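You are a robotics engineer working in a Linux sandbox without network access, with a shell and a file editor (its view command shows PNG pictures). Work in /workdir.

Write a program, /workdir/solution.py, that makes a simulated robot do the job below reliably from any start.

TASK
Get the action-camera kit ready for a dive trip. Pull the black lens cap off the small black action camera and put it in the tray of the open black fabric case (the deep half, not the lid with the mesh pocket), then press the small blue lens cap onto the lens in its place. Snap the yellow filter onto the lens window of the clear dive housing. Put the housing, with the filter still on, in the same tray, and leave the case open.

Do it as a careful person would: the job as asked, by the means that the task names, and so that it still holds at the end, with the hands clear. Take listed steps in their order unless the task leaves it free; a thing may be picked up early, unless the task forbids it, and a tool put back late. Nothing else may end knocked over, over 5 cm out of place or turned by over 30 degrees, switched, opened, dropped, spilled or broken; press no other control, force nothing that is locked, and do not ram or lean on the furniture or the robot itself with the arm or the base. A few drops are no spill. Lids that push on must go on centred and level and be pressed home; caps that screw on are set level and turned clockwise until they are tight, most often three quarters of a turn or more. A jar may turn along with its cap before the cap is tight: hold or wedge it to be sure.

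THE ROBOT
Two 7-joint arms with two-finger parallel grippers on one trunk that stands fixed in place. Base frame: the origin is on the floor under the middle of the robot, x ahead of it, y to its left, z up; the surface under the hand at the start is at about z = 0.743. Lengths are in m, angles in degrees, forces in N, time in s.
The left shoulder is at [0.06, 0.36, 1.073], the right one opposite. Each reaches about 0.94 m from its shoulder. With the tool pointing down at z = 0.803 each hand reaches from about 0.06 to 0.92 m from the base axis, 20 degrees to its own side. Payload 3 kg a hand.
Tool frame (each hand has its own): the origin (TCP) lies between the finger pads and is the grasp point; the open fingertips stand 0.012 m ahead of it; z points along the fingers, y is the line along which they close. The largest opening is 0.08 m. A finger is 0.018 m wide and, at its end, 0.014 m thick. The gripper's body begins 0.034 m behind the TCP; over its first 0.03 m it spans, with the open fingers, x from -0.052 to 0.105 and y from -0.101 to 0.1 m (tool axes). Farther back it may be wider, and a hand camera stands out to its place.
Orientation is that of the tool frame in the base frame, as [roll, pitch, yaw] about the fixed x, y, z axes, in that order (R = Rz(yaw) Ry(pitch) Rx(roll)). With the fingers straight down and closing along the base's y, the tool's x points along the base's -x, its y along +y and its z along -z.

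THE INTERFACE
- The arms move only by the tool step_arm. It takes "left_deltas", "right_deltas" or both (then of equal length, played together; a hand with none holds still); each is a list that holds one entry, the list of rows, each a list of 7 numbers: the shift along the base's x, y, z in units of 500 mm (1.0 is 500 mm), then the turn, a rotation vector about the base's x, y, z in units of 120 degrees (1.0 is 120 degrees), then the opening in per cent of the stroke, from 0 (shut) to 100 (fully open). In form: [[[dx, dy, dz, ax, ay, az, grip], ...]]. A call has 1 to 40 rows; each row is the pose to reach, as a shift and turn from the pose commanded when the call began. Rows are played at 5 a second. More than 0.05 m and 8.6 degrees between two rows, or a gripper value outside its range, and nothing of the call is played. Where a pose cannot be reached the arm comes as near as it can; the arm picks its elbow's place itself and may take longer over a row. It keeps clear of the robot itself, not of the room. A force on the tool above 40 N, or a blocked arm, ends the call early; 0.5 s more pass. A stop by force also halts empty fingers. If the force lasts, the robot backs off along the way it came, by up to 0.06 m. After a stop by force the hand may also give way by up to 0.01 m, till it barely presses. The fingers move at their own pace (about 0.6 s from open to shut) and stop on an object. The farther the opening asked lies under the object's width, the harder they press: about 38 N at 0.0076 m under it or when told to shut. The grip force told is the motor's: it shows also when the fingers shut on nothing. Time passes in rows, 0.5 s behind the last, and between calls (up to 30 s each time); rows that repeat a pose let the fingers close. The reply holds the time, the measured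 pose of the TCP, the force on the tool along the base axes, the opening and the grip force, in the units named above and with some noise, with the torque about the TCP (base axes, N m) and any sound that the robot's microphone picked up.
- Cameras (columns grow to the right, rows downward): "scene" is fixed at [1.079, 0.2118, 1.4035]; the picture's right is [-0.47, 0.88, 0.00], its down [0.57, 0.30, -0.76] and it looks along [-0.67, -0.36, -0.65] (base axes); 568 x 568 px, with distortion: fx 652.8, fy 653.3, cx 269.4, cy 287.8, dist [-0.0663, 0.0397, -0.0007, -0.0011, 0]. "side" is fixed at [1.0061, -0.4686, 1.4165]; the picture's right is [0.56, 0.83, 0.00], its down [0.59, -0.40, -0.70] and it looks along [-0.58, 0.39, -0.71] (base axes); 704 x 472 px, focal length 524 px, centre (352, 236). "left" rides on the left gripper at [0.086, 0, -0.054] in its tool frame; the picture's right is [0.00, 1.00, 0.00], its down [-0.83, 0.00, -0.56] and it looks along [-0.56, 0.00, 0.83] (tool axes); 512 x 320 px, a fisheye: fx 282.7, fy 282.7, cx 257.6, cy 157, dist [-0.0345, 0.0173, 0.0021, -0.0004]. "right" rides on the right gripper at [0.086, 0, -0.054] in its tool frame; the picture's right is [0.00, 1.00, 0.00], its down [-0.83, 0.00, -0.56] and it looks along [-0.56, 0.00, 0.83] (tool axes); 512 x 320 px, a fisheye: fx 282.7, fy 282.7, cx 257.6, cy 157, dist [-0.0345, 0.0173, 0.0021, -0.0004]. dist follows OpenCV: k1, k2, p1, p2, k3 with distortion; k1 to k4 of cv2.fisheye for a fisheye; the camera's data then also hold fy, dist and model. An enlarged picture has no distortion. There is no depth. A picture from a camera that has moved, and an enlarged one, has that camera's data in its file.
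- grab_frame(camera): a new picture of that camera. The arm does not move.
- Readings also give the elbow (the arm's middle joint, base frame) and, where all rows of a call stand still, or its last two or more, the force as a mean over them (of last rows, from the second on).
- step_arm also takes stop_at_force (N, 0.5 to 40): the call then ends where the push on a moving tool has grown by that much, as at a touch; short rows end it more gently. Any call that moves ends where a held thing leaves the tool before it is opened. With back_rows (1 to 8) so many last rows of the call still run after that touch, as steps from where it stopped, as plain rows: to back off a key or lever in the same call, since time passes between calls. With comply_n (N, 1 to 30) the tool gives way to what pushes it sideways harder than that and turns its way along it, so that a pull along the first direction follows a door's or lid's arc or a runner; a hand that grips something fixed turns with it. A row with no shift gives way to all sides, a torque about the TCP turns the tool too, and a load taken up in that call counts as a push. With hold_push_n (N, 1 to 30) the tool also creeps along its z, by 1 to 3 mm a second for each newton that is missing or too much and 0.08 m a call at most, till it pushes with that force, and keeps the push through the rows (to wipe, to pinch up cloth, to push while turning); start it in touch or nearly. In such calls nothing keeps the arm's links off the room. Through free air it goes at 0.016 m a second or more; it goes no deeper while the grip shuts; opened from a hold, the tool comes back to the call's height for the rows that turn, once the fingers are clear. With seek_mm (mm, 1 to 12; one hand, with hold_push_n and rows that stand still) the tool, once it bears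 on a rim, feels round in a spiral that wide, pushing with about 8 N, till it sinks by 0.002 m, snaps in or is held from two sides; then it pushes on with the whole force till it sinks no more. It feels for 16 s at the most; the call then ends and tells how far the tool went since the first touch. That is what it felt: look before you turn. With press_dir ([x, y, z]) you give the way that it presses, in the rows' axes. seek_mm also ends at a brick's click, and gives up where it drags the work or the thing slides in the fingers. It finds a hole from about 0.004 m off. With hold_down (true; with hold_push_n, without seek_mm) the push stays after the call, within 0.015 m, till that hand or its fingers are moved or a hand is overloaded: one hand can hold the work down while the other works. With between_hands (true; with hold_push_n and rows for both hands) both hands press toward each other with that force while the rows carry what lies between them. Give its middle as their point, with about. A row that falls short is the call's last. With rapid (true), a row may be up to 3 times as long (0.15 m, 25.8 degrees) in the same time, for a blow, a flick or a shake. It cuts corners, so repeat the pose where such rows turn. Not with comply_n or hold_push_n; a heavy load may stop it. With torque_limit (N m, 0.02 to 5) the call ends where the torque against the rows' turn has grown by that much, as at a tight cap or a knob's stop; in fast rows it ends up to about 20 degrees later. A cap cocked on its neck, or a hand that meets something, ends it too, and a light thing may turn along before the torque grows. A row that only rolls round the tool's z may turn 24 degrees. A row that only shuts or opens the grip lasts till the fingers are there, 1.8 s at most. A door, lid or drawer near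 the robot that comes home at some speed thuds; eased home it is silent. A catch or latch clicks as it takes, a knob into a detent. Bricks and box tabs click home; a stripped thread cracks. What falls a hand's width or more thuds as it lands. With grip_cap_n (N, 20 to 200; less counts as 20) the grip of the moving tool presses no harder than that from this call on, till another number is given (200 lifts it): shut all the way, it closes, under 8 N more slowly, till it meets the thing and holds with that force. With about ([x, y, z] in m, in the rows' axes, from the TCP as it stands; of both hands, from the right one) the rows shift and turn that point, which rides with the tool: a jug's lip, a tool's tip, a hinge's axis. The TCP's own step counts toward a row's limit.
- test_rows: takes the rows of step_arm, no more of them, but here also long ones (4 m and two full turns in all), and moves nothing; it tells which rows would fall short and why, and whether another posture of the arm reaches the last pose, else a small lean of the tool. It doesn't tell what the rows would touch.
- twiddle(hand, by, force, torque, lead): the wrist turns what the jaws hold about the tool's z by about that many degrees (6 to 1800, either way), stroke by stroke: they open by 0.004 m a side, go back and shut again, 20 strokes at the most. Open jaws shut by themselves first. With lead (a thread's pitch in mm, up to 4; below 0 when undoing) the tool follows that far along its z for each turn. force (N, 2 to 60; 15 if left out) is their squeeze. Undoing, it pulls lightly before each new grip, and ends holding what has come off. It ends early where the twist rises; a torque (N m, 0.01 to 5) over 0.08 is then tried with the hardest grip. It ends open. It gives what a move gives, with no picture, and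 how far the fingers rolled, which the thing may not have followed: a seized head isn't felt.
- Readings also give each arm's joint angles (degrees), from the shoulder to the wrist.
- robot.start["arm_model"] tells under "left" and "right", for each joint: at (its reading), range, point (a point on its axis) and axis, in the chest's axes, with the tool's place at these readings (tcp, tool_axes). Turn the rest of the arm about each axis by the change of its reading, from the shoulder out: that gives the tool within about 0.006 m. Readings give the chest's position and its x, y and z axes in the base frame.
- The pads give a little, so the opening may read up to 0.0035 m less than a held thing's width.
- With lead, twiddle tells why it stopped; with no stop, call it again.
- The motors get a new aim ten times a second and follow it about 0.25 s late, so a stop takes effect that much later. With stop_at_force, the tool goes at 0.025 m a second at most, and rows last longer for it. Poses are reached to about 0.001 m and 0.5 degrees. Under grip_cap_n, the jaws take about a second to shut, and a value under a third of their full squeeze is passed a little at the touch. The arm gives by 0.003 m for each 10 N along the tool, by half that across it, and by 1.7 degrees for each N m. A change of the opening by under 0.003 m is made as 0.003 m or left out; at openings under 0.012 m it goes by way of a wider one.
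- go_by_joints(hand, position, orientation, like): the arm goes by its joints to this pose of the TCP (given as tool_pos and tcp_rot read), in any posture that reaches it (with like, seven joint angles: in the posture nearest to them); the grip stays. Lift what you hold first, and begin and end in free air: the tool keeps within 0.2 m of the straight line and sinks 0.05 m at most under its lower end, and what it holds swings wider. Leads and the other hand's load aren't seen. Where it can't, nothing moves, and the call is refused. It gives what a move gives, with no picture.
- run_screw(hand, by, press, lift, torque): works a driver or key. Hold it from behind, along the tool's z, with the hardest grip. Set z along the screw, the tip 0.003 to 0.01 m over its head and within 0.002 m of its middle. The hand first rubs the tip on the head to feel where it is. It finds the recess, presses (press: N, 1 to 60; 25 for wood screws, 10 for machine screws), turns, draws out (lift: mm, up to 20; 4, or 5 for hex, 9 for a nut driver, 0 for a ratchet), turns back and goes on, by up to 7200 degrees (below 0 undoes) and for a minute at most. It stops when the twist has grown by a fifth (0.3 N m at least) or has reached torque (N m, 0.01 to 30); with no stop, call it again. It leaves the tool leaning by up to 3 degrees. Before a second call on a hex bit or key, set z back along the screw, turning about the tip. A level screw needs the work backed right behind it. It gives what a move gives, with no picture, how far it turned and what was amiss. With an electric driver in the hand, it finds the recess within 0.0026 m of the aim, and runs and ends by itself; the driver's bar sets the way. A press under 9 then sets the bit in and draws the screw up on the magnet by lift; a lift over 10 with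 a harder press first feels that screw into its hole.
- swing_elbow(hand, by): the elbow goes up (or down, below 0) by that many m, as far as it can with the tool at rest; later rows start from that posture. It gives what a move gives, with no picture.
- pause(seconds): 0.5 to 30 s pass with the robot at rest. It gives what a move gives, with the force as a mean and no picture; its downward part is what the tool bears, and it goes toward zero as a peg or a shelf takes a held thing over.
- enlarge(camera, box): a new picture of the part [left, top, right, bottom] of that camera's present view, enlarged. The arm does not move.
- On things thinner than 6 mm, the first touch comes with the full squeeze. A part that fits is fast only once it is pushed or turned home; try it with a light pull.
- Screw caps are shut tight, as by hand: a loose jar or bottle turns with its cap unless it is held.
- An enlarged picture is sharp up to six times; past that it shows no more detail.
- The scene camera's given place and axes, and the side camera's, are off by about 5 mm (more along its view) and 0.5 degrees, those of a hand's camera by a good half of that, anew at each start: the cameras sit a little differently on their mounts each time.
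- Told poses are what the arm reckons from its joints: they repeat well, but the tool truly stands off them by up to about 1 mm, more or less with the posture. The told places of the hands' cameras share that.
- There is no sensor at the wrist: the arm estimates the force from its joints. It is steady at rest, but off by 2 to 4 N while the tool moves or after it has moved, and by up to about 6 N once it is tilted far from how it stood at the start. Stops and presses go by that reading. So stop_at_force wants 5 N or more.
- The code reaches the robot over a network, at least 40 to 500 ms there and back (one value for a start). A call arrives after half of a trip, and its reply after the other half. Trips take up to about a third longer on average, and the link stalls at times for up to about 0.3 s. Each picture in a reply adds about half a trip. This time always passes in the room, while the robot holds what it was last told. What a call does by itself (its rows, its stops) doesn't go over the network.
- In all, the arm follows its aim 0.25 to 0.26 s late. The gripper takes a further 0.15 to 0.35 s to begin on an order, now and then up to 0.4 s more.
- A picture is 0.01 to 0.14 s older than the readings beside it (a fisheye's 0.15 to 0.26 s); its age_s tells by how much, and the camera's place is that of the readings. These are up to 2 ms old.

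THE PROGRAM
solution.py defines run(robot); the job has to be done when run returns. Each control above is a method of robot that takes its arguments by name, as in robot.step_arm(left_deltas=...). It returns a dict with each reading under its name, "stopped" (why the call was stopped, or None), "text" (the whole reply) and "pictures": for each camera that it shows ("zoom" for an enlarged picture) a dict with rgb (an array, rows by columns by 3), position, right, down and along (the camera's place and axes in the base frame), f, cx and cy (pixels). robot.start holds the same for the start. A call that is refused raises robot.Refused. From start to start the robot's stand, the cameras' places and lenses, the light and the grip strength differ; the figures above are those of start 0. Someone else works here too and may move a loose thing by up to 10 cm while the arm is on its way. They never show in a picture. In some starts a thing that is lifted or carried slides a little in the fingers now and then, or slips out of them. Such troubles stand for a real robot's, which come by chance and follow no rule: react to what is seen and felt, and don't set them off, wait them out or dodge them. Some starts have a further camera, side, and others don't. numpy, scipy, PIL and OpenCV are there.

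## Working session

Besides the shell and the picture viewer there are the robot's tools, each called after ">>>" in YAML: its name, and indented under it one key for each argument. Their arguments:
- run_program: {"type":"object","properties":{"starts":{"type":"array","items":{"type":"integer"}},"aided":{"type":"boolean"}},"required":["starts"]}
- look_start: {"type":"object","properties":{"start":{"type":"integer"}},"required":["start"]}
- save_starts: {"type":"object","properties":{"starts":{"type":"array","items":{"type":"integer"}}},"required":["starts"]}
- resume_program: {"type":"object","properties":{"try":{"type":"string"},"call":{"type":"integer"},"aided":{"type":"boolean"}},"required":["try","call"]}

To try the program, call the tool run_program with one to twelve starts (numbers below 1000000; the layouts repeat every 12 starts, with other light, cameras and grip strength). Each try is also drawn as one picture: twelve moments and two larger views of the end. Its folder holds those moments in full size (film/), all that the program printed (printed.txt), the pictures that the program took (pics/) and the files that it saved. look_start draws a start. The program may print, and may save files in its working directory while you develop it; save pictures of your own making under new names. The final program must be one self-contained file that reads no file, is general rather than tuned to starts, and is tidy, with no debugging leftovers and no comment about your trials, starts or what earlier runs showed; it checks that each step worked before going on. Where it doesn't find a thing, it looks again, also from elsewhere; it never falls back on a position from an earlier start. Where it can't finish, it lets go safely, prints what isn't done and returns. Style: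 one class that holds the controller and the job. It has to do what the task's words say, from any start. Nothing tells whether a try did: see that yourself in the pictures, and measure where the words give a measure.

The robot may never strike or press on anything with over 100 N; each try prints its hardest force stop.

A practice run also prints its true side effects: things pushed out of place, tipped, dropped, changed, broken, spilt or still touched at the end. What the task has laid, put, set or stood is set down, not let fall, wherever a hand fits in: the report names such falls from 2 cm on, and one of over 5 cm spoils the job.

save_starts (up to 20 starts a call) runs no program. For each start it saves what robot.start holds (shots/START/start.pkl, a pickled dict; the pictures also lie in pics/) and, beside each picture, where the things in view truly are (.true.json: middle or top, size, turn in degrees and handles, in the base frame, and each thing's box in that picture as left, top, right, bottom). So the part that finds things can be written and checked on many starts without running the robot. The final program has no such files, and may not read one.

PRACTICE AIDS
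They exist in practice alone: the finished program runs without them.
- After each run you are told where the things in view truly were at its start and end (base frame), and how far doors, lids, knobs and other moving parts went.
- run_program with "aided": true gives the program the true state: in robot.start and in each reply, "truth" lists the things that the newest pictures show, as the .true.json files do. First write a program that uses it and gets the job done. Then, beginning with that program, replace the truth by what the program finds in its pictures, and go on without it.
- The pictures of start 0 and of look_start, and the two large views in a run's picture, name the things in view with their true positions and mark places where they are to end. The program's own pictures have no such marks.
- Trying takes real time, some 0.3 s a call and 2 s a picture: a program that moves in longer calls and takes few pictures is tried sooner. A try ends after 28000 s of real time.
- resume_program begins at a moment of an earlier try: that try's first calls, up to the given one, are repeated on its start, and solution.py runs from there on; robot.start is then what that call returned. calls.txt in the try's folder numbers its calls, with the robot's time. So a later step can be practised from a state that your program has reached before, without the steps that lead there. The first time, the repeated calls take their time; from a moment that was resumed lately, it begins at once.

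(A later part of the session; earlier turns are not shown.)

```bash
cd /workdir; mkdir -p dev/out; cat > dev/lst.py <<'E'
import json,pickle,glob,sys
names=['action camera','black lens cap','blue lens cap','clear dive housing','yellow dive filter','black storage case tray']
for s in range(20):
    T={}
    for f in glob.glob(f'shots/{s}/pics/*.true.json'):
        for t in json.load(open(f))['things']: T[t['name']]=t
    st=pickle.load(open(f'shots/{s}/start.pkl','rb'))
    print(s, st['left_tool_pos'],st['left_tcp_rot'],st['right_tool_pos'],st['right_tcp_rot'],st['chest position'],list(st['pictures']), st['pictures']['scene']['position'], st['pictures'].get('side',{}).get('position'))
    for n in names:
        t=T.get(n)
        if t: print('    ',n,t.get('centre',t.get('top')),t['size'],t['yaw'],t.get('tilt'),t.get('foot_top_z'))
        else: print('    ',n,None)
    print('    other',[n for n in T if n not in names and not n.startswith(('camera ','housing ','mount','tilting'))])
E
python3 dev/lst.py
python3 -c "
from PIL import Image
for c in ['scene','side']:
  ims=[Image.open(f'shots/{s}/pics/000_{c}.png') for s in range(12)]
  w,h=ims[0].size
  for k in range(2):
    M=Image.new('RGB',(w*3,h*2))
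    for i,im in enumerate(ims[k*6:k*6+6]): M.paste(im,((i%3)*w,(i//3)*h))
    M.save(f'dev/out/{c}{k}.png')
"
```

```text
0 [0.4919, 0.1493, 1.0268] [-180.0, 0.0, -180.0] [0.4149, -0.3101, 1.0078] [180.0, -0.1, -179.9] [0.0001, -0.0001, 1.0729] ['scene', 'right', 'left', 'side'] [1.079  0.2118 1.4035] [ 1.0061 -0.4686  1.4165]
     action camera [0.615, -0.221, 0.76] [0.066, 0.048, 0.031] -95.0 4 [0.743, 0.777]
     black lens cap [0.608, -0.205, 0.774] [0.036, 0.033, 0.007] -95.0 4 [0.77, 0.779]
     blue lens cap [0.505, -0.118, 0.747] [0.036, 0.033, 0.007] -92.0 0 [0.743, 0.75]
     clear dive housing [0.59, -0.021, 0.766] [0.078, 0.074, 0.035] -92.0 0 [0.748, 0.783]
     yellow dive filter [0.593, 0.119, 0.748] [0.059, 0.051, 0.01] -92.0 0 [0.743, 0.753]
     black storage case tray [0.746, -0.141, 0.748] [0.136, 0.096] -82.0 None None
    other []
1 [0.5237, 0.1861, 1.0284] [180.0, 0.1, 179.9] [0.4978, -0.2737, 1.0435] [180.0, 0.0, 179.9] [0.0, 0.0, 1.0729] ['scene', 'right', 'left', 'side'] [ 1.0517 -0.3266  1.4433] [0.9434 0.6948 1.6805]
     action camera [0.62, -0.195, 0.751] [0.066, 0.048, 0.031] -95.0 4 [0.734, 0.769]
     black lens cap [0.612, -0.179, 0.765] [0.036, 0.033, 0.007] -95.0 4 [0.761, 0.77]
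     blue lens cap None
     clear dive housing [0.596, 0.005, 0.757] [0.078, 0.074, 0.035] -92.0 0 [0.739, 0.774]
     yellow dive filter [0.6, 0.145, 0.739] [0.059, 0.051, 0.01] -92.0 0 [0.734, 0.744]
     black storage case tray [0.751, -0.116, 0.739] [0.136, 0.096] -82.0 None None
    other ['fitted adhesive base']
2 [0.5923, 0.3005, 1.0111] [-180.0, 0.0, 180.0] [0.6428, -0.2729, 1.0145] [-180.0, 0.0, 180.0] [0.0001, 0.0001, 1.0729] ['scene', 'right', 'left', 'side'] [0.9739 0.5113 1.3596] [ 1.1234 -0.1621  1.4379]
     action camera [0.661, -0.129, 0.749] [0.066, 0.048, 0.031] -88.0 4 [0.732, 0.766]
     black lens cap [0.651, -0.113, 0.763] [0.036, 0.033, 0.007] -88.0 4 [0.758, 0.768]
     blue lens cap None
     clear dive housing [0.612, 0.067, 0.755] [0.078, 0.074, 0.035] -85.0 0 [0.737, 0.772]
     yellow dive filter [0.598, 0.207, 0.737] [0.059, 0.051, 0.01] -85.0 0 [0.732, 0.742]
     black storage case tray [0.781, -0.034, 0.737] [0.136, 0.096] -75.0 None None
    other ['blue storage case zip', 'thumb screw', 'fitted adhesive base', 'blue storage case lid']
3 [0.6251, 0.1773, 1.0256] [180.0, 0.0, -180.0] [0.5594, -0.3924, 1.016] [180.0, 0.0, -180.0] [0.0002, 0.0, 1.073] ['scene', 'right', 'left', 'side'] [ 0.1011 -0.6183  1.3191] [ 1.0994 -0.0608  1.4699]
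     action camera [0.619, -0.254, 0.752] [0.066, 0.048, 0.031] -97.0 4 [0.735, 0.769]
     black lens cap [0.612, -0.238, 0.766] [0.036, 0.033, 0.007] -97.0 4 [0.761, 0.77]
     blue lens cap None
     clear dive housing [0.602, -0.053, 0.757] [0.078, 0.074, 0.035] -94.0 0 [0.74, 0.775]
     yellow dive filter [0.61, 0.087, 0.74] [0.059, 0.051, 0.01] -94.0 0 [0.735, 0.745]
     black storage case tray [0.753, -0.179, 0.74] [0.136, 0.096] -84.0 None None
    other ['blue storage case zip', 'thumb screw', 'fitted adhesive base', 'blue storage case lid']
4 [0.604, 0.2887, 1.048] [-180.0, 0.0, 180.0] [0.4965, -0.2154, 1.0102] [180.0, 0.0, -180.0] [0.0, -0.0001, 1.0729] ['scene', 'right', 'left', 'side'] [ 0.8278 -0.5034  1.4227] [0.9315 0.5061 1.4228]
     action camera [0.644, -0.105, 0.757] [0.066, 0.048, 0.031] -88.0 4 [0.739, 0.774]
     black lens cap [0.634, -0.09, 0.77] [0.036, 0.033, 0.007] -88.0 4 [0.766, 0.775]
     blue lens cap [0.521, -0.017, 0.743] [0.036, 0.033, 0.007] -85.0 0 [0.739, 0.746]
     clear dive housing [0.594, 0.09, 0.762] [0.078, 0.074, 0.035] -85.0 0 [0.745, 0.779]
     yellow dive filter [0.579, 0.229, 0.744] [0.059, 0.051, 0.01] -85.0 0 [0.739, 0.749]
     black storage case tray [0.763, -0.01, 0.745] [0.136, 0.096] -74.0 None None
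    other ['battery door slide lock', 'blue storage case zip', 'blue storage case lid', 'fitted adhesive base']
5 [0.4774, 0.1889, 1.0547] [180.0, 0.0, 180.0] [0.5917, -0.2172, 1.037] [-180.0, 0.0, -180.0] [0.0001, -0.0001, 1.0731] ['scene', 'right', 'left', 'side'] [1.0475 0.0515 1.5468] [0.519  0.688  1.8267]
     action camera [0.676, -0.094, 0.767] [0.066, 0.048, 0.031] -88.0 4 [0.75, 0.784]
     black lens cap [0.666, -0.078, 0.781] [0.036, 0.033, 0.007] -88.0 4 [0.776, 0.785]
     blue lens cap None
     clear dive housing [0.628, 0.102, 0.772] [0.078, 0.074, 0.035] -85.0 0 [0.755, 0.79]
     yellow dive filter [0.615, 0.242, 0.755] [0.059, 0.051, 0.01] -85.0 0 [0.75, 0.76]
     black storage case tray [0.796, 0.001, 0.755] [0.136, 0.096] -75.0 None None
    other ['fitted adhesive base', 'thumb screw']
6 [0.649, 0.1685, 0.9522] [-180.0, 0.0, -179.9] [0.4944, -0.3126, 1.008] [180.0, 0.1, -179.9] [0.0002, 0.0, 1.0731] ['scene', 'right', 'left', 'side'] [ 0.9182 -0.4104  1.5423] [1.0263 0.4531 1.2993]
     action camera [0.619, -0.26, 0.753] [0.066, 0.048, 0.031] -98.0 4 [0.736, 0.77]
     black lens cap [0.612, -0.243, 0.767] [0.036, 0.033, 0.007] -98.0 4 [0.762, 0.772]
     blue lens cap None
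     clear dive housing [0.603, -0.059, 0.758] [0.078, 0.074, 0.035] -95.0 0 [0.741, 0.776]
     yellow dive filter [0.613, 0.081, 0.741] [0.059, 0.051, 0.01] -95.0 0 [0.736, 0.746]
     black storage case tray [0.753, -0.186, 0.741] [0.136, 0.096] -84.0 None None
    other ['blue storage case zip', 'blue storage case lid', 'blue storage case']
7 [0.496, 0.2384, 1.0346] [-180.0, 0.0, 180.0] [0.5829, -0.3335, 1.0185] [180.0, 0.0, -180.0] [-0.0001, 0.0, 1.073] ['scene', 'right', 'left', 'side'] [1.0388 0.3656 1.3356] [ 0.9442 -0.5561  1.3356]
     action camera [0.623, -0.159, 0.751] [0.066, 0.048, 0.031] -90.0 4 [0.734, 0.768]
     black lens cap [0.614, -0.143, 0.765] [0.036, 0.033, 0.007] -90.0 4 [0.76, 0.77]
     blue lens cap None
     clear dive housing [0.583, 0.038, 0.757] [0.078, 0.074, 0.035] -88.0 0 [0.739, 0.774]
     yellow dive filter [0.575, 0.179, 0.739] [0.059, 0.051, 0.01] -88.0 0 [0.734, 0.744]
     black storage case tray [0.747, -0.069, 0.739] [0.136, 0.096] -77.0 None None
    other ['thumb screw', 'fitted adhesive base']
8 [0.5883, 0.2484, 1.0625] [180.0, -0.1, -180.0] [0.5276, -0.2082, 0.9958] [-180.0, 0.0, -179.9] [0.0, 0.0, 1.0732] ['scene', 'right', 'left', 'side'] [1.1005 0.0582 1.4945] [0.1308 0.9139 1.4685]
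     action camera [0.668, -0.078, 0.766] [0.066, 0.048, 0.031] -87.0 4 [0.749, 0.783]
     black lens cap [0.659, -0.063, 0.78] [0.036, 0.033, 0.007] -87.0 4 [0.775, 0.785]
     blue lens cap [0.545, 0.008, 0.753] [0.036, 0.033, 0.007] -84.0 0 [0.749, 0.756]
     clear dive housing [0.616, 0.116, 0.772] [0.078, 0.074, 0.035] -84.0 0 [0.754, 0.789]
     yellow dive filter [0.6, 0.256, 0.754] [0.059, 0.051, 0.01] -84.0 0 [0.749, 0.759]
     black storage case tray [0.787, 0.019, 0.754] [0.136, 0.096] -74.0 None None
    other ['fitted adhesive base']
9 [0.6156, 0.1039, 1.056] [180.0, 0.0, 180.0] [0.53, -0.4215, 1.0259] [-180.0, 0.0, 180.0] [-0.0001, 0.0001, 1.073] ['scene', 'right', 'left', 'side'] [ 1.0576e+00 -3.0000e-04  1.4718e+00] [ 0.0385 -0.5591  1.3582]
     action camera [0.616, -0.244, 0.767] [0.066, 0.048, 0.031] -97.0 4 [0.75, 0.784]
     black lens cap [0.609, -0.228, 0.781] [0.036, 0.033, 0.007] -97.0 4 [0.776, 0.786]
     blue lens cap None
     clear dive housing [0.6, -0.044, 0.772] [0.078, 0.074, 0.035] -94.0 0 [0.755, 0.79]
     yellow dive filter [0.609, 0.097, 0.755] [0.059, 0.051, 0.01] -94.0 0 [0.75, 0.76]
     black storage case tray [0.75, -0.17, 0.755] [0.136, 0.096] -84.0 None None
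    other ['thumb screw']
10 [0.4932, 0.2027, 1.0321] [180.0, 0.0, -180.0] [0.4979, -0.2124, 1.0379] [180.0, 0.0, -179.9] [0.0001, 0.0001, 1.073] ['scene', 'right', 'left', 'side'] [ 1.0397 -0.2441  1.4629] [0.8956 0.7301 1.7093]
     action camera [0.639, -0.112, 0.755] [0.066, 0.048, 0.031] -86.0 4 [0.738, 0.772]
     black lens cap [0.63, -0.098, 0.769] [0.036, 0.033, 0.007] -86.0 4 [0.764, 0.773]
     blue lens cap [0.514, -0.028, 0.741] [0.036, 0.033, 0.007] -83.0 0 [0.738, 0.745]
     clear dive housing [0.584, 0.081, 0.76] [0.078, 0.074, 0.035] -83.0 0 [0.743, 0.778]
     yellow dive filter [0.565, 0.22, 0.743] [0.059, 0.051, 0.01] -83.0 0 [0.738, 0.748]
     black storage case tray [0.756, -0.013, 0.743] [0.136, 0.096] -73.0 None None
    other ['fitted adhesive base']
11 [0.5349, 0.2386, 0.9895] [-180.0, 0.0, -180.0] [0.6379, -0.1719, 1.034] [180.0, 0.0, 180.0] [0.0, -0.0002, 1.0731] ['scene', 'right', 'left', 'side'] [ 1.1394 -0.2573  1.4116] [0.8887 0.5768 1.4118]
     action camera [0.698, -0.086, 0.764] [0.066, 0.048, 0.031] -87.0 4 [0.746, 0.781]
     black lens cap [0.689, -0.071, 0.777] [0.036, 0.033, 0.007] -87.0 4 [0.773, 0.782]
     blue lens cap None
     clear dive housing [0.646, 0.108, 0.769] [0.078, 0.074, 0.035] -84.0 0 [0.752, 0.786]
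     yellow dive filter [0.629, 0.247, 0.751] [0.059, 0.051, 0.01] -84.0 0 [0.746, 0.756]
     black storage case tray [0.817, 0.011, 0.752] [0.136, 0.096] -74.0 None None
    other []
12 [0.6694, 0.1251, 1.0364] [180.0, 0.0, 180.0] [0.4519, -0.2677, 1.0276] [-180.0, 0.0, -180.0] [-0.0001, -0.0, 1.0728] ['scene', 'right', 'left', 'side'] [1.0086 0.0437 1.5458] [ 0.6476 -0.546   1.5458]
     action camera [0.616, -0.221, 0.765] [0.066, 0.048, 0.031] -95.0 4 [0.748, 0.782]
     black lens cap [0.608, -0.205, 0.779] [0.036, 0.033, 0.007] -95.0 4 [0.774, 0.783]
     blue lens cap [0.505, -0.118, 0.751] [0.036, 0.033, 0.007] -92.0 0 [0.748, 0.755]
     clear dive housing [0.59, -0.021, 0.77] [0.078, 0.074, 0.035] -92.0 0 [0.753, 0.788]
     yellow dive filter [0.593, 0.119, 0.753] [0.059, 0.051, 0.01] -92.0 0 [0.748, 0.758]
     black storage case tray [0.746, -0.141, 0.753] [0.136, 0.096] -82.0 None None
    other ['blue storage case zip', 'blue storage case lid', 'clear cloth sleeve', 'grey lens cloth']
13 [0.6729, 0.1416, 1.0426] [-179.9, 0.1, -180.0] [0.4615, -0.2712, 1.0656] [-179.9, 0.1, -179.8] [-0.0001, 0.0001, 1.0731] ['scene', 'right', 'left', 'side'] [ 1.0305 -0.328   1.4684] [0.3357 0.6031 1.2833]
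     action camera [0.62, -0.195, 0.759] [0.066, 0.048, 0.031] -95.0 4 [0.742, 0.776]
     black lens cap [0.612, -0.179, 0.773] [0.036, 0.033, 0.007] -95.0 4 [0.768, 0.778]
     blue lens cap None
     clear dive housing [0.596, 0.005, 0.765] [0.078, 0.074, 0.035] -92.0 0 [0.747, 0.782]
     yellow dive filter [0.6, 0.145, 0.747] [0.059, 0.051, 0.01] -92.0 0 [0.742, 0.752]
     black storage case tray [0.751, -0.116, 0.747] [0.136, 0.096] -82.0 None None
    other ['clear cloth sleeve', 'grey lens cloth', 'blue storage case lid', 'black storage case zip']
14 [0.5882, 0.2816, 0.9799] [180.0, 0.0, 180.0] [0.5614, -0.2264, 1.0054] [-180.0, 0.0, 179.9] [-0.0002, -0.0, 1.0729] ['scene', 'right', 'left', 'side'] [1.0953 0.1654 1.498 ] [ 1.0385 -0.6083  1.7513]
     action camera [0.661, -0.129, 0.764] [0.066, 0.048, 0.031] -88.0 4 [0.747, 0.781]
     black lens cap [0.651, -0.113, 0.778] [0.036, 0.033, 0.007] -88.0 4 [0.773, 0.782]
     blue lens cap None
     clear dive housing [0.612, 0.067, 0.769] [0.078, 0.074, 0.035] -85.0 0 [0.752, 0.787]
     yellow dive filter [0.598, 0.207, 0.752] [0.059, 0.051, 0.01] -85.0 0 [0.747, 0.757]
     black storage case tray [0.781, -0.034, 0.752] [0.136, 0.096] -75.0 None None
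    other ['blue storage case zip', 'fitted adhesive base']
15 [0.596, 0.1886, 1.0474] [180.0, 0.0, 180.0] [0.5153, -0.38, 1.0312] [180.0, 0.0, -180.0] [0.0, -0.0001, 1.0731] ['scene', 'right', 'left', 'side'] [1.0993 0.2727 1.343 ] [ 0.6698 -0.7496  1.3428]
     action camera [0.619, -0.254, 0.751] [0.066, 0.048, 0.031] -97.0 4 [0.734, 0.768]
     black lens cap [0.612, -0.238, 0.765] [0.036, 0.033, 0.007] -97.0 4 [0.761, 0.77]
     blue lens cap None
     clear dive housing [0.602, -0.053, 0.757] [0.078, 0.074, 0.035] -94.0 0 [0.739, 0.774]
     yellow dive filter [0.61, 0.087, 0.739] [0.059, 0.051, 0.01] -94.0 0 [0.734, 0.744]
     black storage case tray [0.753, -0.179, 0.739] [0.136, 0.096] -84.0 None None
    other ['blue storage case zip', 'fitted adhesive base', 'thumb screw', 'blue storage case lid']
16 [0.6007, 0.2816, 1.036] [-180.0, 0.0, 179.9] [0.6478, -0.2031, 1.0307] [180.0, 0.0, 179.9] [0.0002, -0.0001, 1.0729] ['scene', 'right', 'left', 'side'] [ 0.3046 -0.5726  1.3736] [0.9941 0.4991 1.3736]
     action camera [0.644, -0.106, 0.761] [0.066, 0.048, 0.031] -88.0 4 [0.744, 0.778]
     black lens cap [0.634, -0.09, 0.775] [0.036, 0.033, 0.007] -88.0 4 [0.77, 0.779]
     blue lens cap None
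     clear dive housing [0.594, 0.09, 0.766] [0.078, 0.074, 0.035] -85.0 0 [0.749, 0.784]
     yellow dive filter [0.579, 0.229, 0.749] [0.059, 0.051, 0.01] -85.0 0 [0.744, 0.754]
     black storage case tray [0.763, -0.01, 0.749] [0.136, 0.096] -74.0 None None
    other ['fitted adhesive base', 'thumb screw', 'blue storage case zip']
17 [0.4773, 0.2778, 1.0214] [180.0, 0.0, 180.0] [0.5727, -0.2083, 1.0622] [180.0, 0.0, 180.0] [-0.0001, 0.0002, 1.0731] ['scene', 'right', 'left', 'side'] [0.9338 0.3443 1.5568] [ 0.7854 -0.603   1.3346]
     action camera [0.676, -0.094, 0.764] [0.066, 0.048, 0.031] -88.0 4 [0.747, 0.781]
     black lens cap [0.666, -0.078, 0.778] [0.036, 0.033, 0.007] -88.0 4 [0.773, 0.783]
     blue lens cap None
     clear dive housing [0.628, 0.102, 0.77] [0.078, 0.074, 0.035] -85.0 0 [0.752, 0.787]
     yellow dive filter [0.615, 0.242, 0.752] [0.059, 0.051, 0.01] -85.0 0 [0.747, 0.757]
     black storage case tray [0.796, 0.001, 0.752] [0.136, 0.096] -75.0 None None
    other ['fitted adhesive base']
18 [0.6729, 0.1624, 1.0525] [-179.9, -0.1, -179.9] [0.476, -0.2698, 0.9932] [180.0, -0.1, 180.0] [-0.0003, 0.0002, 1.0729] ['scene', 'right', 'left', 'side'] [0.272  0.5818 1.3284] [ 0.9416 -0.4409  1.5068]
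     action camera [0.619, -0.26, 0.748] [0.066, 0.048, 0.031] -98.0 4 [0.731, 0.766]
     black lens cap [0.612, -0.243, 0.762] [0.036, 0.033, 0.007] -98.0 4 [0.758, 0.767]
     blue lens cap [0.513, -0.152, 0.735] [0.036, 0.033, 0.007] -95.0 0 [0.731, 0.738]
     clear dive housing [0.603, -0.059, 0.754] [0.078, 0.074, 0.035] -95.0 0 [0.736, 0.771]
     yellow dive filter [0.613, 0.081, 0.736] [0.059, 0.051, 0.01] -95.0 0 [0.731, 0.741]
     black storage case tray [0.753, -0.186, 0.736] [0.136, 0.096] -84.0 None None
    other ['fitted adhesive base', 'blue storage case zip', 'blue storage case lid']
19 [0.6157, 0.1841, 1.0008] [-180.0, 0.0, 180.0] [0.5232, -0.218, 1.0616] [180.0, 0.1, 179.9] [-0.0001, 0.0002, 1.073] ['scene', 'right', 'left', 'side'] [ 1.0918 -0.2493  1.4203] [0.9584 0.4126 1.4205]
     action camera [0.623, -0.159, 0.755] [0.066, 0.048, 0.031] -91.0 4 [0.738, 0.772]
     black lens cap [0.614, -0.144, 0.769] [0.036, 0.033, 0.007] -91.0 4 [0.764, 0.774]
     blue lens cap None
     clear dive housing [0.583, 0.038, 0.76] [0.078, 0.074, 0.035] -88.0 0 [0.743, 0.778]
     yellow dive filter [0.575, 0.179, 0.743] [0.059, 0.051, 0.01] -88.0 0 [0.738, 0.748]
     black storage case tray [0.747, -0.069, 0.743] [0.136, 0.096] -77.0 None None
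    other ['blue storage case zip', 'clear cloth sleeve', 'grey lens cloth', 'black storage case zip']
```

View /workdir/dev/out/scene0.png

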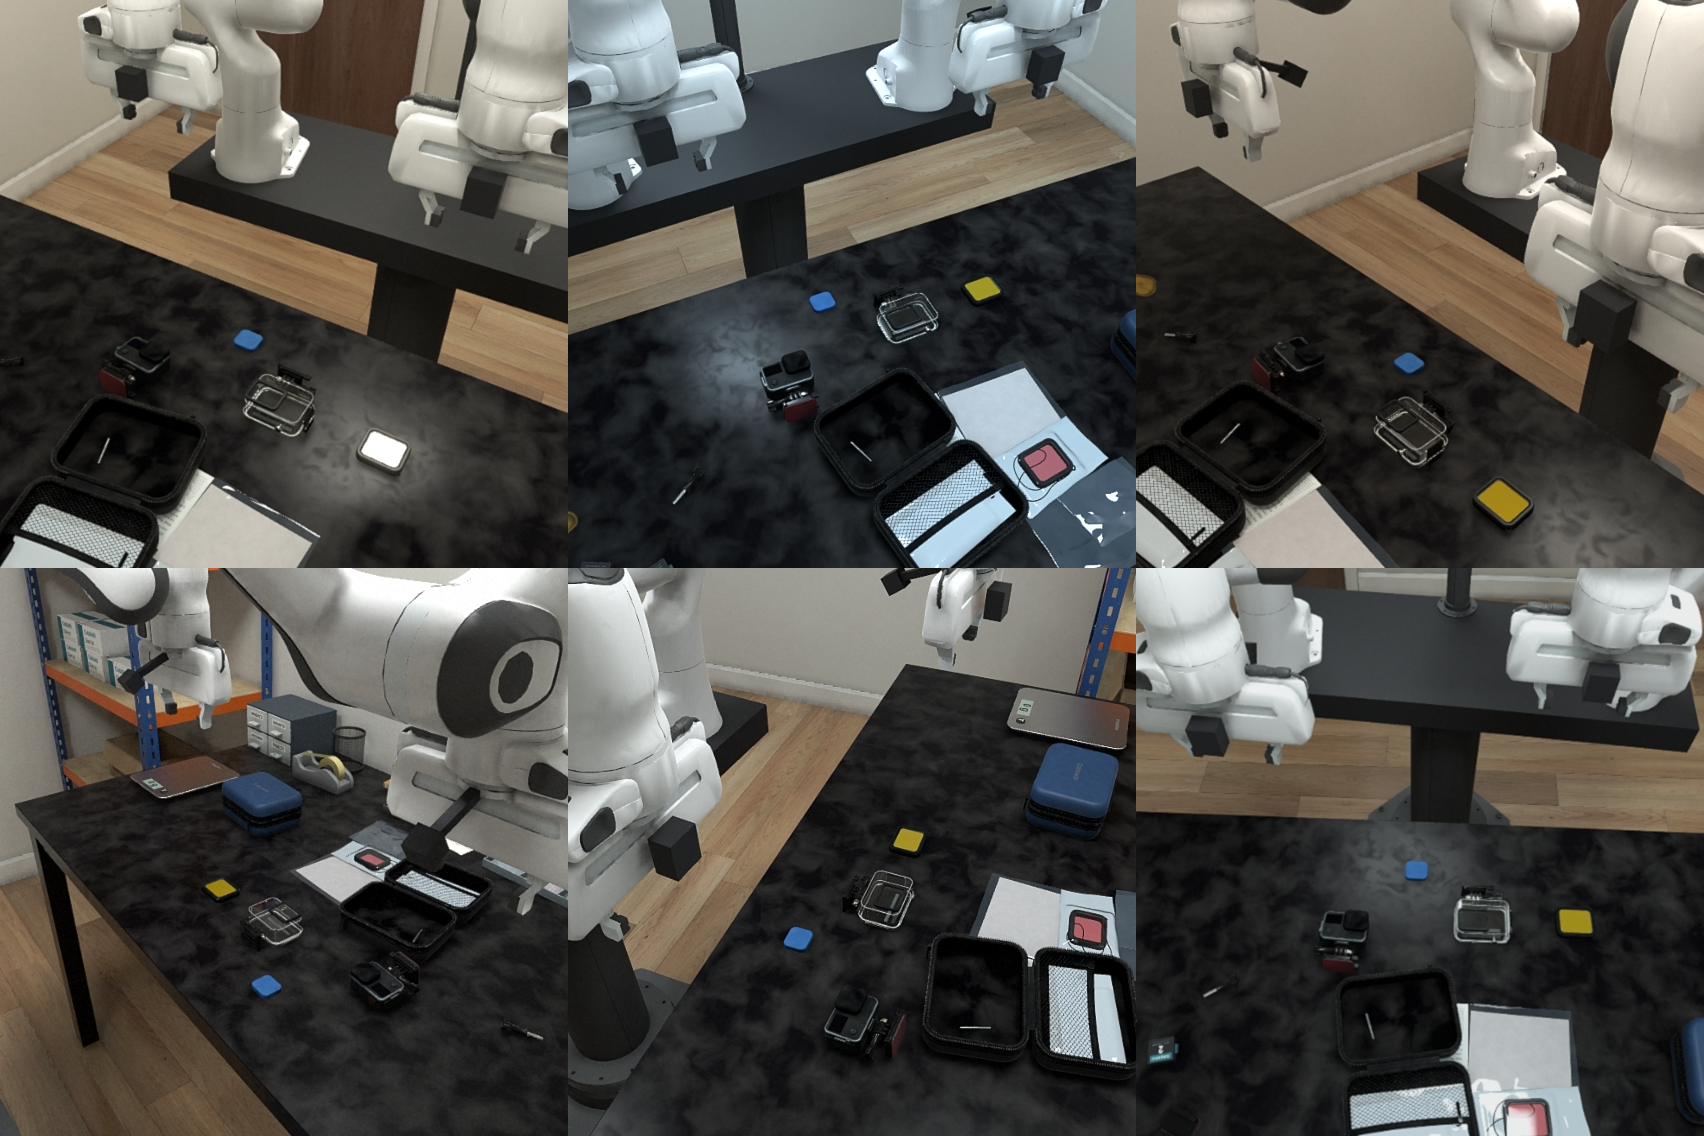

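View /workdir/dev/out/side1.png

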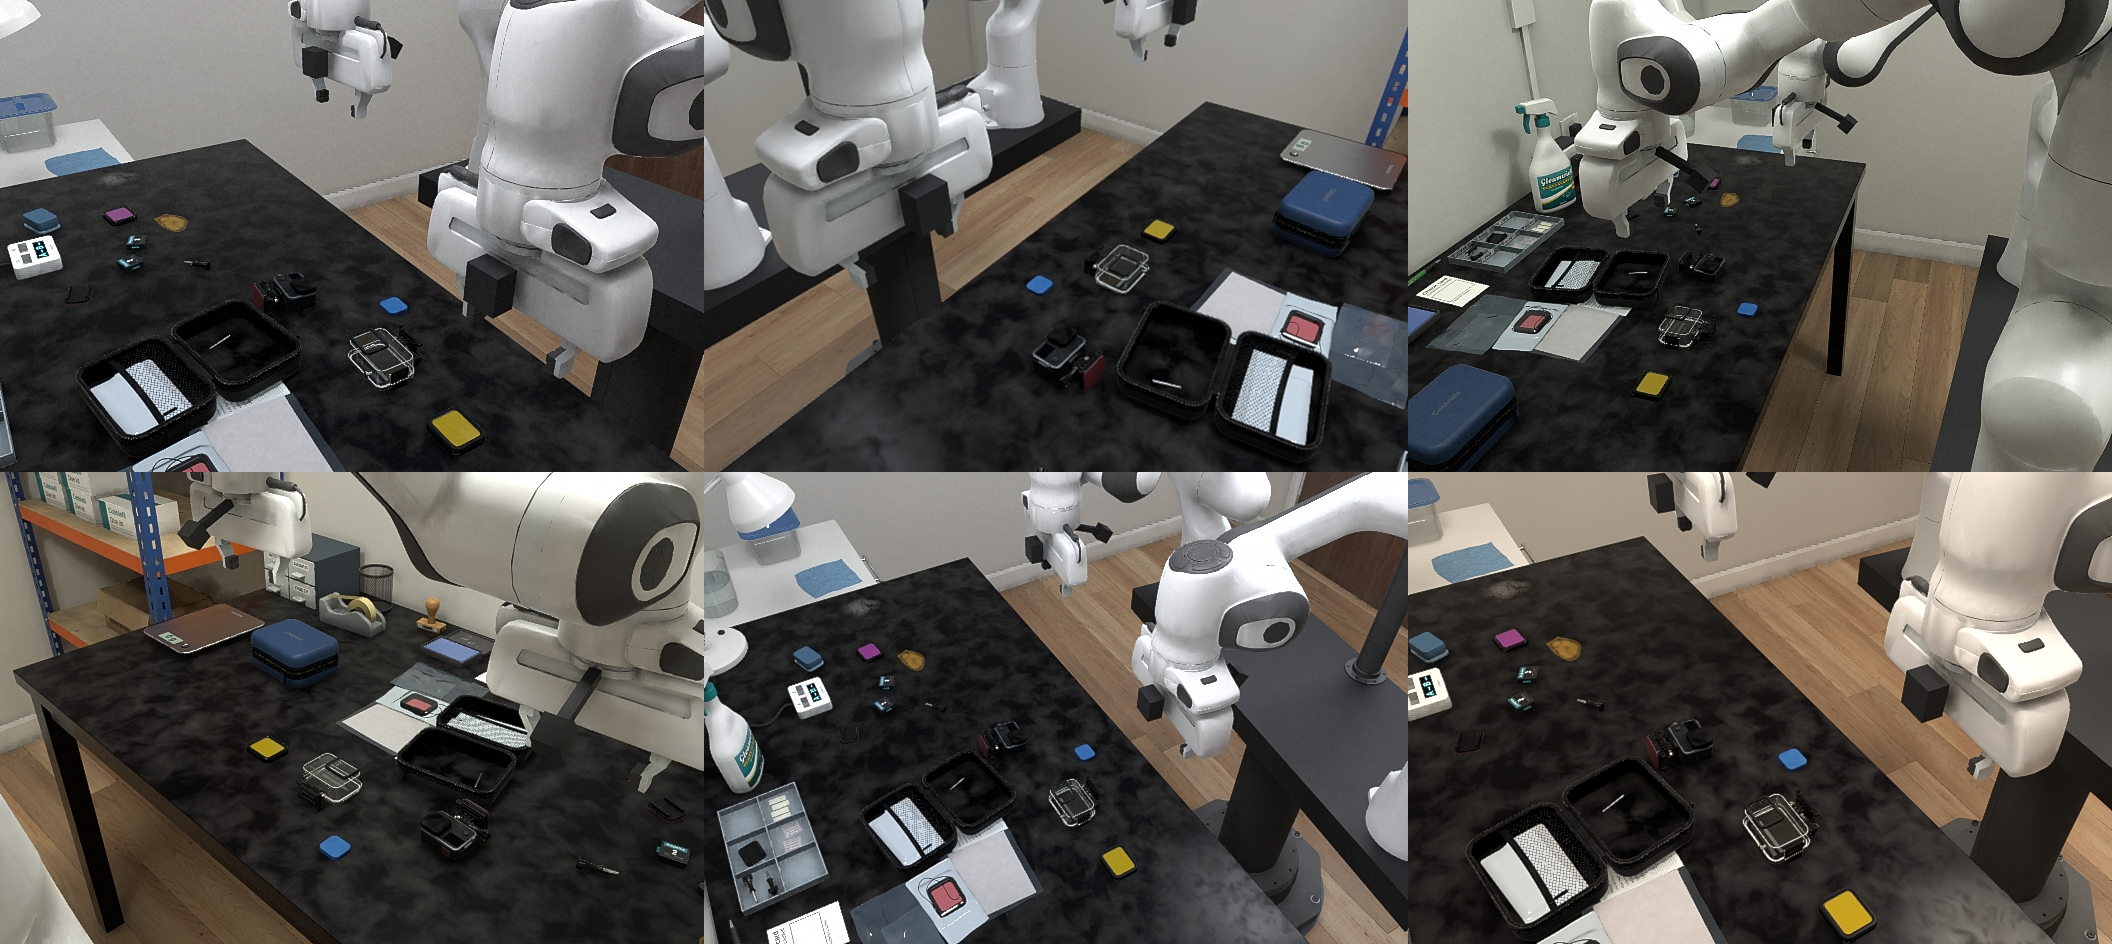

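```bash
cd /workdir; cat > dev/base.py <<'E'
import numpy as np, cv2, pickle, time, json
from scipy.spatial.transform import Rotation as Rot

def Rz(d): return Rot.from_euler('z',d,degrees=True).as_matrix()
def Ry(d): return Rot.from_euler('y',d,degrees=True).as_matrix()
def Rx(d): return Rot.from_euler('x',d,degrees=True).as_matrix()
DOWN=np.diag([-1.,1,-1])
def project(p,P):
    P=np.asarray(P,float); d=P-p['position']
    x=d@p['right']; y=d@p['down']; z=d@p['along']
    m=p.get('model')
    if m=='fisheye':
        r=np.hypot(x,y); th=np.arctan2(r,z); k=p['dist']; t2=th*th
        s=th*(1+t2*(k[0]+t2*(k[1]+t2*(k[2]+t2*k[3]))))/np.maximum(r,1e-12)
        a,b=x*s,y*s
    else:
        a,b=x/z,y/z
        if m=='radial':
            k=p['dist']; r2=a*a+b*b; s=1+r2*(k[0]+r2*(k[1]+r2*k[4]))
            a,b=a*s+2*k[2]*a*b+k[3]*(r2+2*a*a), b*s+k[2]*(r2+2*b*b)+2*k[3]*a*b
    return np.stack([p['cx']+p['f']*a,p['cy']+p.get('fy',p['f'])*b],-1)

class Dev:
    def __init__(s,robot):
        s.r=robot; s.last=robot.start; s.n=0
        s.pos={h:np.array(s.last[h+'_tool_pos']) for h in ('left','right')}
        s.rot={h:Rot.from_euler('xyz',s.last[h+'_tcp_rot'],degrees=True).as_matrix() for h in ('left','right')}
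        s.grip={h:s.last[h+'_grip_width'] for h in ('left','right')}
        s.truth={}
        s.note(robot.start)
    def note(s,rep):
        tr=rep.get('truth')
        if tr:
            if isinstance(tr,dict): tr=tr.get('things',[])
            for t in tr: s.truth[t['name']]=t
        if 'left_tool_pos' in rep: s.last=rep
        return rep
    def save(s,tag,rep):
        d={k:v for k,v in rep.items()}
        d['alltruth']=dict(s.truth); d['last']={k:v for k,v in s.last.items() if k not in('pictures','arm_model')}
        pickle.dump(d,open(f'd{s.n:03d}_{tag}.pkl','wb')); s.n+=1
    def meas(s,h):
        return np.array(s.last[h+'_tool_pos']),Rot.from_euler('xyz',s.last[h+'_tcp_rot'],degrees=True).as_matrix()
    def move(s,h,pos=None,rot=None,grip=None,step=0.04,hold=0,show=False,**kw):
        pos=s.pos[h] if pos is None else np.array(pos,float); rot=s.rot[h] if rot is None else rot
        g=s.grip[h] if grip is None else grip
        d=pos-s.pos[h]; rv=Rot.from_matrix(rot@s.rot[h].T).as_rotvec(degrees=True)
        n=int(max(1,np.ceil(np.linalg.norm(d)/step),np.ceil(np.linalg.norm(rv)/7)))
        rows=[[*(d*i/n/.5),*(rv*i/n/120),min(100,g/.08*100)] for i in range(1,n+1)]
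        rows+= [rows[-1]]*hold
        rows=[[float(v) for v in r] for r in rows]
        rep=s.note(s.r.step_arm(**{h+'_deltas':[rows]},**kw))
        s.grip[h]=g
        if rep['stopped'] or 'hold_push_n' in kw or 'comply_n' in kw: s.pos[h],s.rot[h]=s.meas(h)
        else: s.pos[h],s.rot[h]=pos,rot
        print('move',h,np.round(pos,4),'->',rep[h+'_tool_pos'],rep[h+'_tcp_rot'],'F',rep[h+'_force'],'T',rep[h+'_wrist_torque'],'w',rep[h+'_grip_width'],rep[h+'_finger_force'],'t',rep['t'],rep['stopped'],list(rep.get('pictures',{})))
        if show: print(rep['text'])
        else:
            for l in rep['text'].split('\n'):
                if not l.startswith(('t:','left_','right_','chest')): print('    |',l)
        return rep
    def grab(s,cam,tag=''):
        rep=s.note(s.r.grab_frame(camera=cam)); s.save(cam+'_'+tag,rep); return rep['pictures'][cam]
    def zoom(s,cam,pic,P,rad,tag=''):
        c=project(pic,P); r=rad*pic['f']/np.linalg.norm(np.array(P)-pic['position'])
        H,W=pic['rgb'].shape[:2]
        box=[int(max(0,c[0]-r)),int(max(0,c[1]-r)),int(min(W,c[0]+r)),int(min(H,c[1]+r))]
        try: rep=s.note(s.r.enlarge(camera=cam,box=box))
        except s.r.Refused as e:
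            print('refused',box,e); return None
        z=rep['pictures']['zoom']
        print('zoom',cam,tag,box,z['rgb'].shape,{k:v for k,v in z.items() if k!='rgb'})
        s.save('zoom_'+cam+'_'+tag,rep); return z
    def view(s,h,P,dist,yaw=0,pitch=0):
        R=Rz(yaw)@Ry(pitch)@DOWN
        cam=np.array([.086,0,-.054]); al=np.array([-.5626,0,.8267])
        return s.move(h,np.array(P)-R@(cam+al*dist),R,hold=1)
E
cat > dev/e1.py <<'E'
def run(robot):
    s=Dev(robot)
    print(type(robot.start.get('truth')), [m for m in dir(robot) if not m.startswith('_')])
    T=s.truth
    print(list(T))
    for cam in ('scene','side'):
        pic=robot.start['pictures'][cam]
        for n,r in (('action camera',.06),('clear dive housing',.06)):
            s.zoom(cam,pic,T[n]['centre'],r,n.split()[-1])
    pic=robot.start['pictures']['side']
    s.zoom('side',pic,T['yellow dive filter']['centre'],.04,'filter')
    s.zoom('side',pic,T['blue lens cap']['centre'],.04,'blue')
    s.zoom('side',pic,T['black storage case tray']['top'],.1,'tray')
    s.move('left',[.45,.35,1.05],show=True)
    for n,r in (('black lens cap',.06),('clear dive housing',.06),('blue lens cap',.035),('yellow dive filter',.045)):
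        P=T[n]['centre']
        for dist,pitch in ((.17,0),(.16,34)):
            s.view('right',P,dist,0,pitch)
            pic=s.grab('right',n.split()[0])
            s.zoom('right',pic,P,r,n.split()[0])
    P=T['black storage case tray']['top']
    s.view('right',P,.25,0,0)
    pic=s.grab('right','tray')
    s.zoom('right',pic,P,.1,'tray')
E
cat dev/base.py dev/e1.py > solution.py
```

```text
(no output)
```

>>> run_program:
  starts: [0]
  aided: true

```text
start 0: the program ran to its end; ended at 25 s after 35 calls; force stops 0; side effects: none; picture: runs/002_start0/film.png
truly, at the start (base frame, m): action camera middle [0.615, -0.221, 0.76], turned -95.0 degrees; clear dive housing middle [0.59, -0.021, 0.766], turned -92.0 degrees; black storage case tray top [0.746, -0.141, 0.748], turned -82.0 degrees; yellow dive filter middle [0.593, 0.119, 0.748], turned -92.0 degrees; camera record button middle [0.59, -0.236, 0.756], slid to -0.0 (shut 0.0, open 0.001); housing thumb screw middle [0.561, -0.006, 0.759], turned to 0.0 degrees (shut 0.0, open 180.0); housing latch middle [0.6, 0.021, 0.756], turned to -0.0 degrees (shut 0.0, open 80.0); black lens cap middle [0.608, -0.205, 0.774], turned -95.0 degrees; camera power button middle [0.623, -0.243, 0.771], slid to -0.0 (shut 0.0, open 0.001); camera battery door middle [0.612, -0.255, 0.757], turned to 0.2 degrees (shut 0.0, open 90.0); housing buckle middle [0.549, -0.03, 0.759], turned to 0.0 degrees (shut 0.0, open -50.0); blue lens cap middle [0.505, -0.118, 0.747], turned -92.0 degrees; housing record button middle [0.631, -0.005, 0.759], slid to -0.0 (shut 0.0, open 0.003); mount thumb screw middle [0.648, -0.247, 0.76], turned to 0.0 degrees (shut 0.0, open 180.0); housing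 back door middle [0.598, -0.021, 0.745], turned to -0.0 degrees (shut 0.0, open 150.0); tilting camera mount middle [0.647, -0.224, 0.76], turned -95.0 degrees
truly, at the end (base frame, m): action camera middle [0.615, -0.221, 0.76], turned -95.0 degrees; clear dive housing middle [0.59, -0.021, 0.766], turned -92.0 degrees; black storage case tray top [0.746, -0.141, 0.748], turned -82.0 degrees; black storage case zip middle [0.676, -0.099, 0.77], slid to 0.0 (shut 0.104, open 0.0); black lens cap middle [0.608, -0.205, 0.774], turned -95.0 degrees; black storage case middle [0.748, -0.141, 0.761], turned -82.0 degrees; fitted adhesive base middle [0.669, -0.225, 0.761], turned -98.0 degrees; mount buckle middle [0.662, -0.226, 0.761], turned to 0.0 degrees (shut 0.0, open 50.0); tilting camera mount middle [0.647, -0.224, 0.76], turned -95.0 degrees; camera power button middle [0.623, -0.243, 0.771], slid to -0.0 (shut 0.0, open 0.001); steel pin middle [0.754, -0.179, 0.75], turned -72.0 degrees; mount thumb screw middle [0.648, -0.247, 0.76], turned to 0.0 degrees (shut 0.0, open 180.0); battery door slide lock middle [0.622, -0.255, 0.769], slid to 0.0 (shut 0.0, open 0.005); contents leaflet middle [0.77, -0.084, 0.743], its own corners [[0.719, -0.044, 0.743], [0.716, -0.118, 0.743], [0.821, -0.123, 0.743], [0.824, -0.049, 0.744]], 100% lying open; camera record button middle [0.59, -0.236, 0.756], slid to -0.0 (shut 0.0, open 0.001); camera battery door middle [0.612, -0.255, 0.757], turned to 0.2 degrees (shut 0.0, open 90.0)
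truly, parts that move: camera record button slides from 0 (shut) to 1 (open) mm: -0 at the start, -0 to -0 on the way, -0 at the end; housing thumb screw turns from 0 (shut) to 180 (open) degrees: 0 at the start, 0 to 0 on the way, 0 at the end; housing latch turns from 0 (shut) to 80 (open) degrees: -0 at the start, -0 to -0 on the way, -0 at the end; camera power button slides from 0 (shut) to 1 (open) mm: -0 at the start, -0 to -0 on the way, -0 at the end; camera battery door turns from 0 (shut) to 90 (open) degrees: 0.2 at the start, 0.2 to 0.2 on the way, 0.2 at the end; housing buckle turns from 0 (shut) to -50 (open) degrees: 0 at the start, 0 to 0 on the way, 0 at the end; housing record button slides from 0 (shut) to 3 (open) mm: -0 at the start, -0 to -0 on the way, -0 at the end; mount thumb screw turns from 0 (shut) to 180 (open) degrees: 0 at the start, 0 to 0 on the way, 0 at the end
f: [130.0, -280.0]
zoom right blue [198, 99, 314, 215] (512, 512, 3) {'position': array([ 0.4092, -0.1172,  0.8881]), 'right': array([7.e-04, 1.e+00, 9.e-04]), 'down': array([ 0.8285, -0.0011,  0.56  ]), 'along': array([ 5.599e-01,  4.000e-04, -8.285e-01]), 'f': 1206.9, 'cx': 263.1, 'cy': 255.8, 'age_s': 0.241}
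move right [ 0.5454 -0.118   0.8141] -> [0.5458, -0.1178, 0.814] [179.9, -34.0, -179.7] F [-1.3, 1.2, -0.2] T [-0.2, 0.04, 0.29] w 0.0799 0.0 t 17.1 None []
    | right joints allow a turn about the tool's z of: [110.0, -260.0]
zoom right blue [194, 94, 317, 217] (512, 512, 3) {'position': array([ 0.5045, -0.1176,  0.9075]), 'right': array([-0.0043,  1.    ,  0.0014]), 'down': array([1.    , 0.0043, 0.0071]), 'along': array([ 0.0071,  0.0014, -1.    ]), 'f': 1134.6, 'cx': 264.8, 'cy': 262.1, 'age_s': 0.253}
move right [0.5834 0.119  0.8345] -> [0.5829, 0.1192, 0.8342] [-179.9, -0.1, 179.9] F [-1.6, 0.9, -0.3] T [-0.12, -0.15, 0.15] w 0.0799 0.0 t 19.8 None []
    | right joints allow a turn about the tool's z of: [100.0, -280.0]
zoom right yellow [180, 81, 329, 230] (512, 512, 3) {'position': array([0.4973, 0.1207, 0.8891]), 'right': array([ 0.0016,  1.    , -0.0021]), 'down': array([ 8.270e-01, -2.000e-04,  5.623e-01]), 'along': array([ 0.5623, -0.0026, -0.827 ]), 'f': 919.0, 'cx': 267.1, 'cy': 261.1, 'age_s': 0.258}
move right [0.6334 0.119  0.8151] -> [0.6181, 0.1191, 0.8207] [179.9, -23.9, -179.8] F [-0.4, 2.9, -0.6] T [-0.29, 0.07, 0.35] w 0.0799 0.0 t 21.8 None []
    | right hand out of reach, approached as far as the arm can: row 4 (row 4: the arm is stretched; short by 0.006 m and 3.0 degrees)
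    | right joints allow a turn about the tool's z of: [80.0, -250.0]
zoom right yellow [176, 82, 335, 240] (512, 512, 3) {'position': array([0.5612, 0.1195, 0.9056]), 'right': array([-0.004 ,  1.    ,  0.0017]), 'down': array([0.9833, 0.0036, 0.182 ]), 'along': array([ 0.182 ,  0.0023, -0.9833]), 'f': 854.0, 'cx': 263.0, 'cy': 242.0, 'age_s': 0.25}
move right [ 0.6914 -0.141   0.9007] -> [0.6762, -0.141, 0.9068] [179.9, 10.2, -179.8] F [0.4, -0.9, -1.0] T [0.1, 0.12, -0.02] w 0.0799 0.1 t 24.8 None []
    | right joints allow a turn about the tool's z of: [130.0, -260.0]
zoom right tray [145, 24, 366, 244] (512, 512, 3) {'position': array([ 0.5816, -0.1406,  0.9445]), 'right': array([-0.0043,  1.    ,  0.0011]), 'down': array([0.7133, 0.0022, 0.7008]), 'along': array([ 0.7008,  0.0038, -0.7133]), 'f': 563.2, 'cx': 261.3, 'cy': 314.4, 'age_s': 0.241}
```

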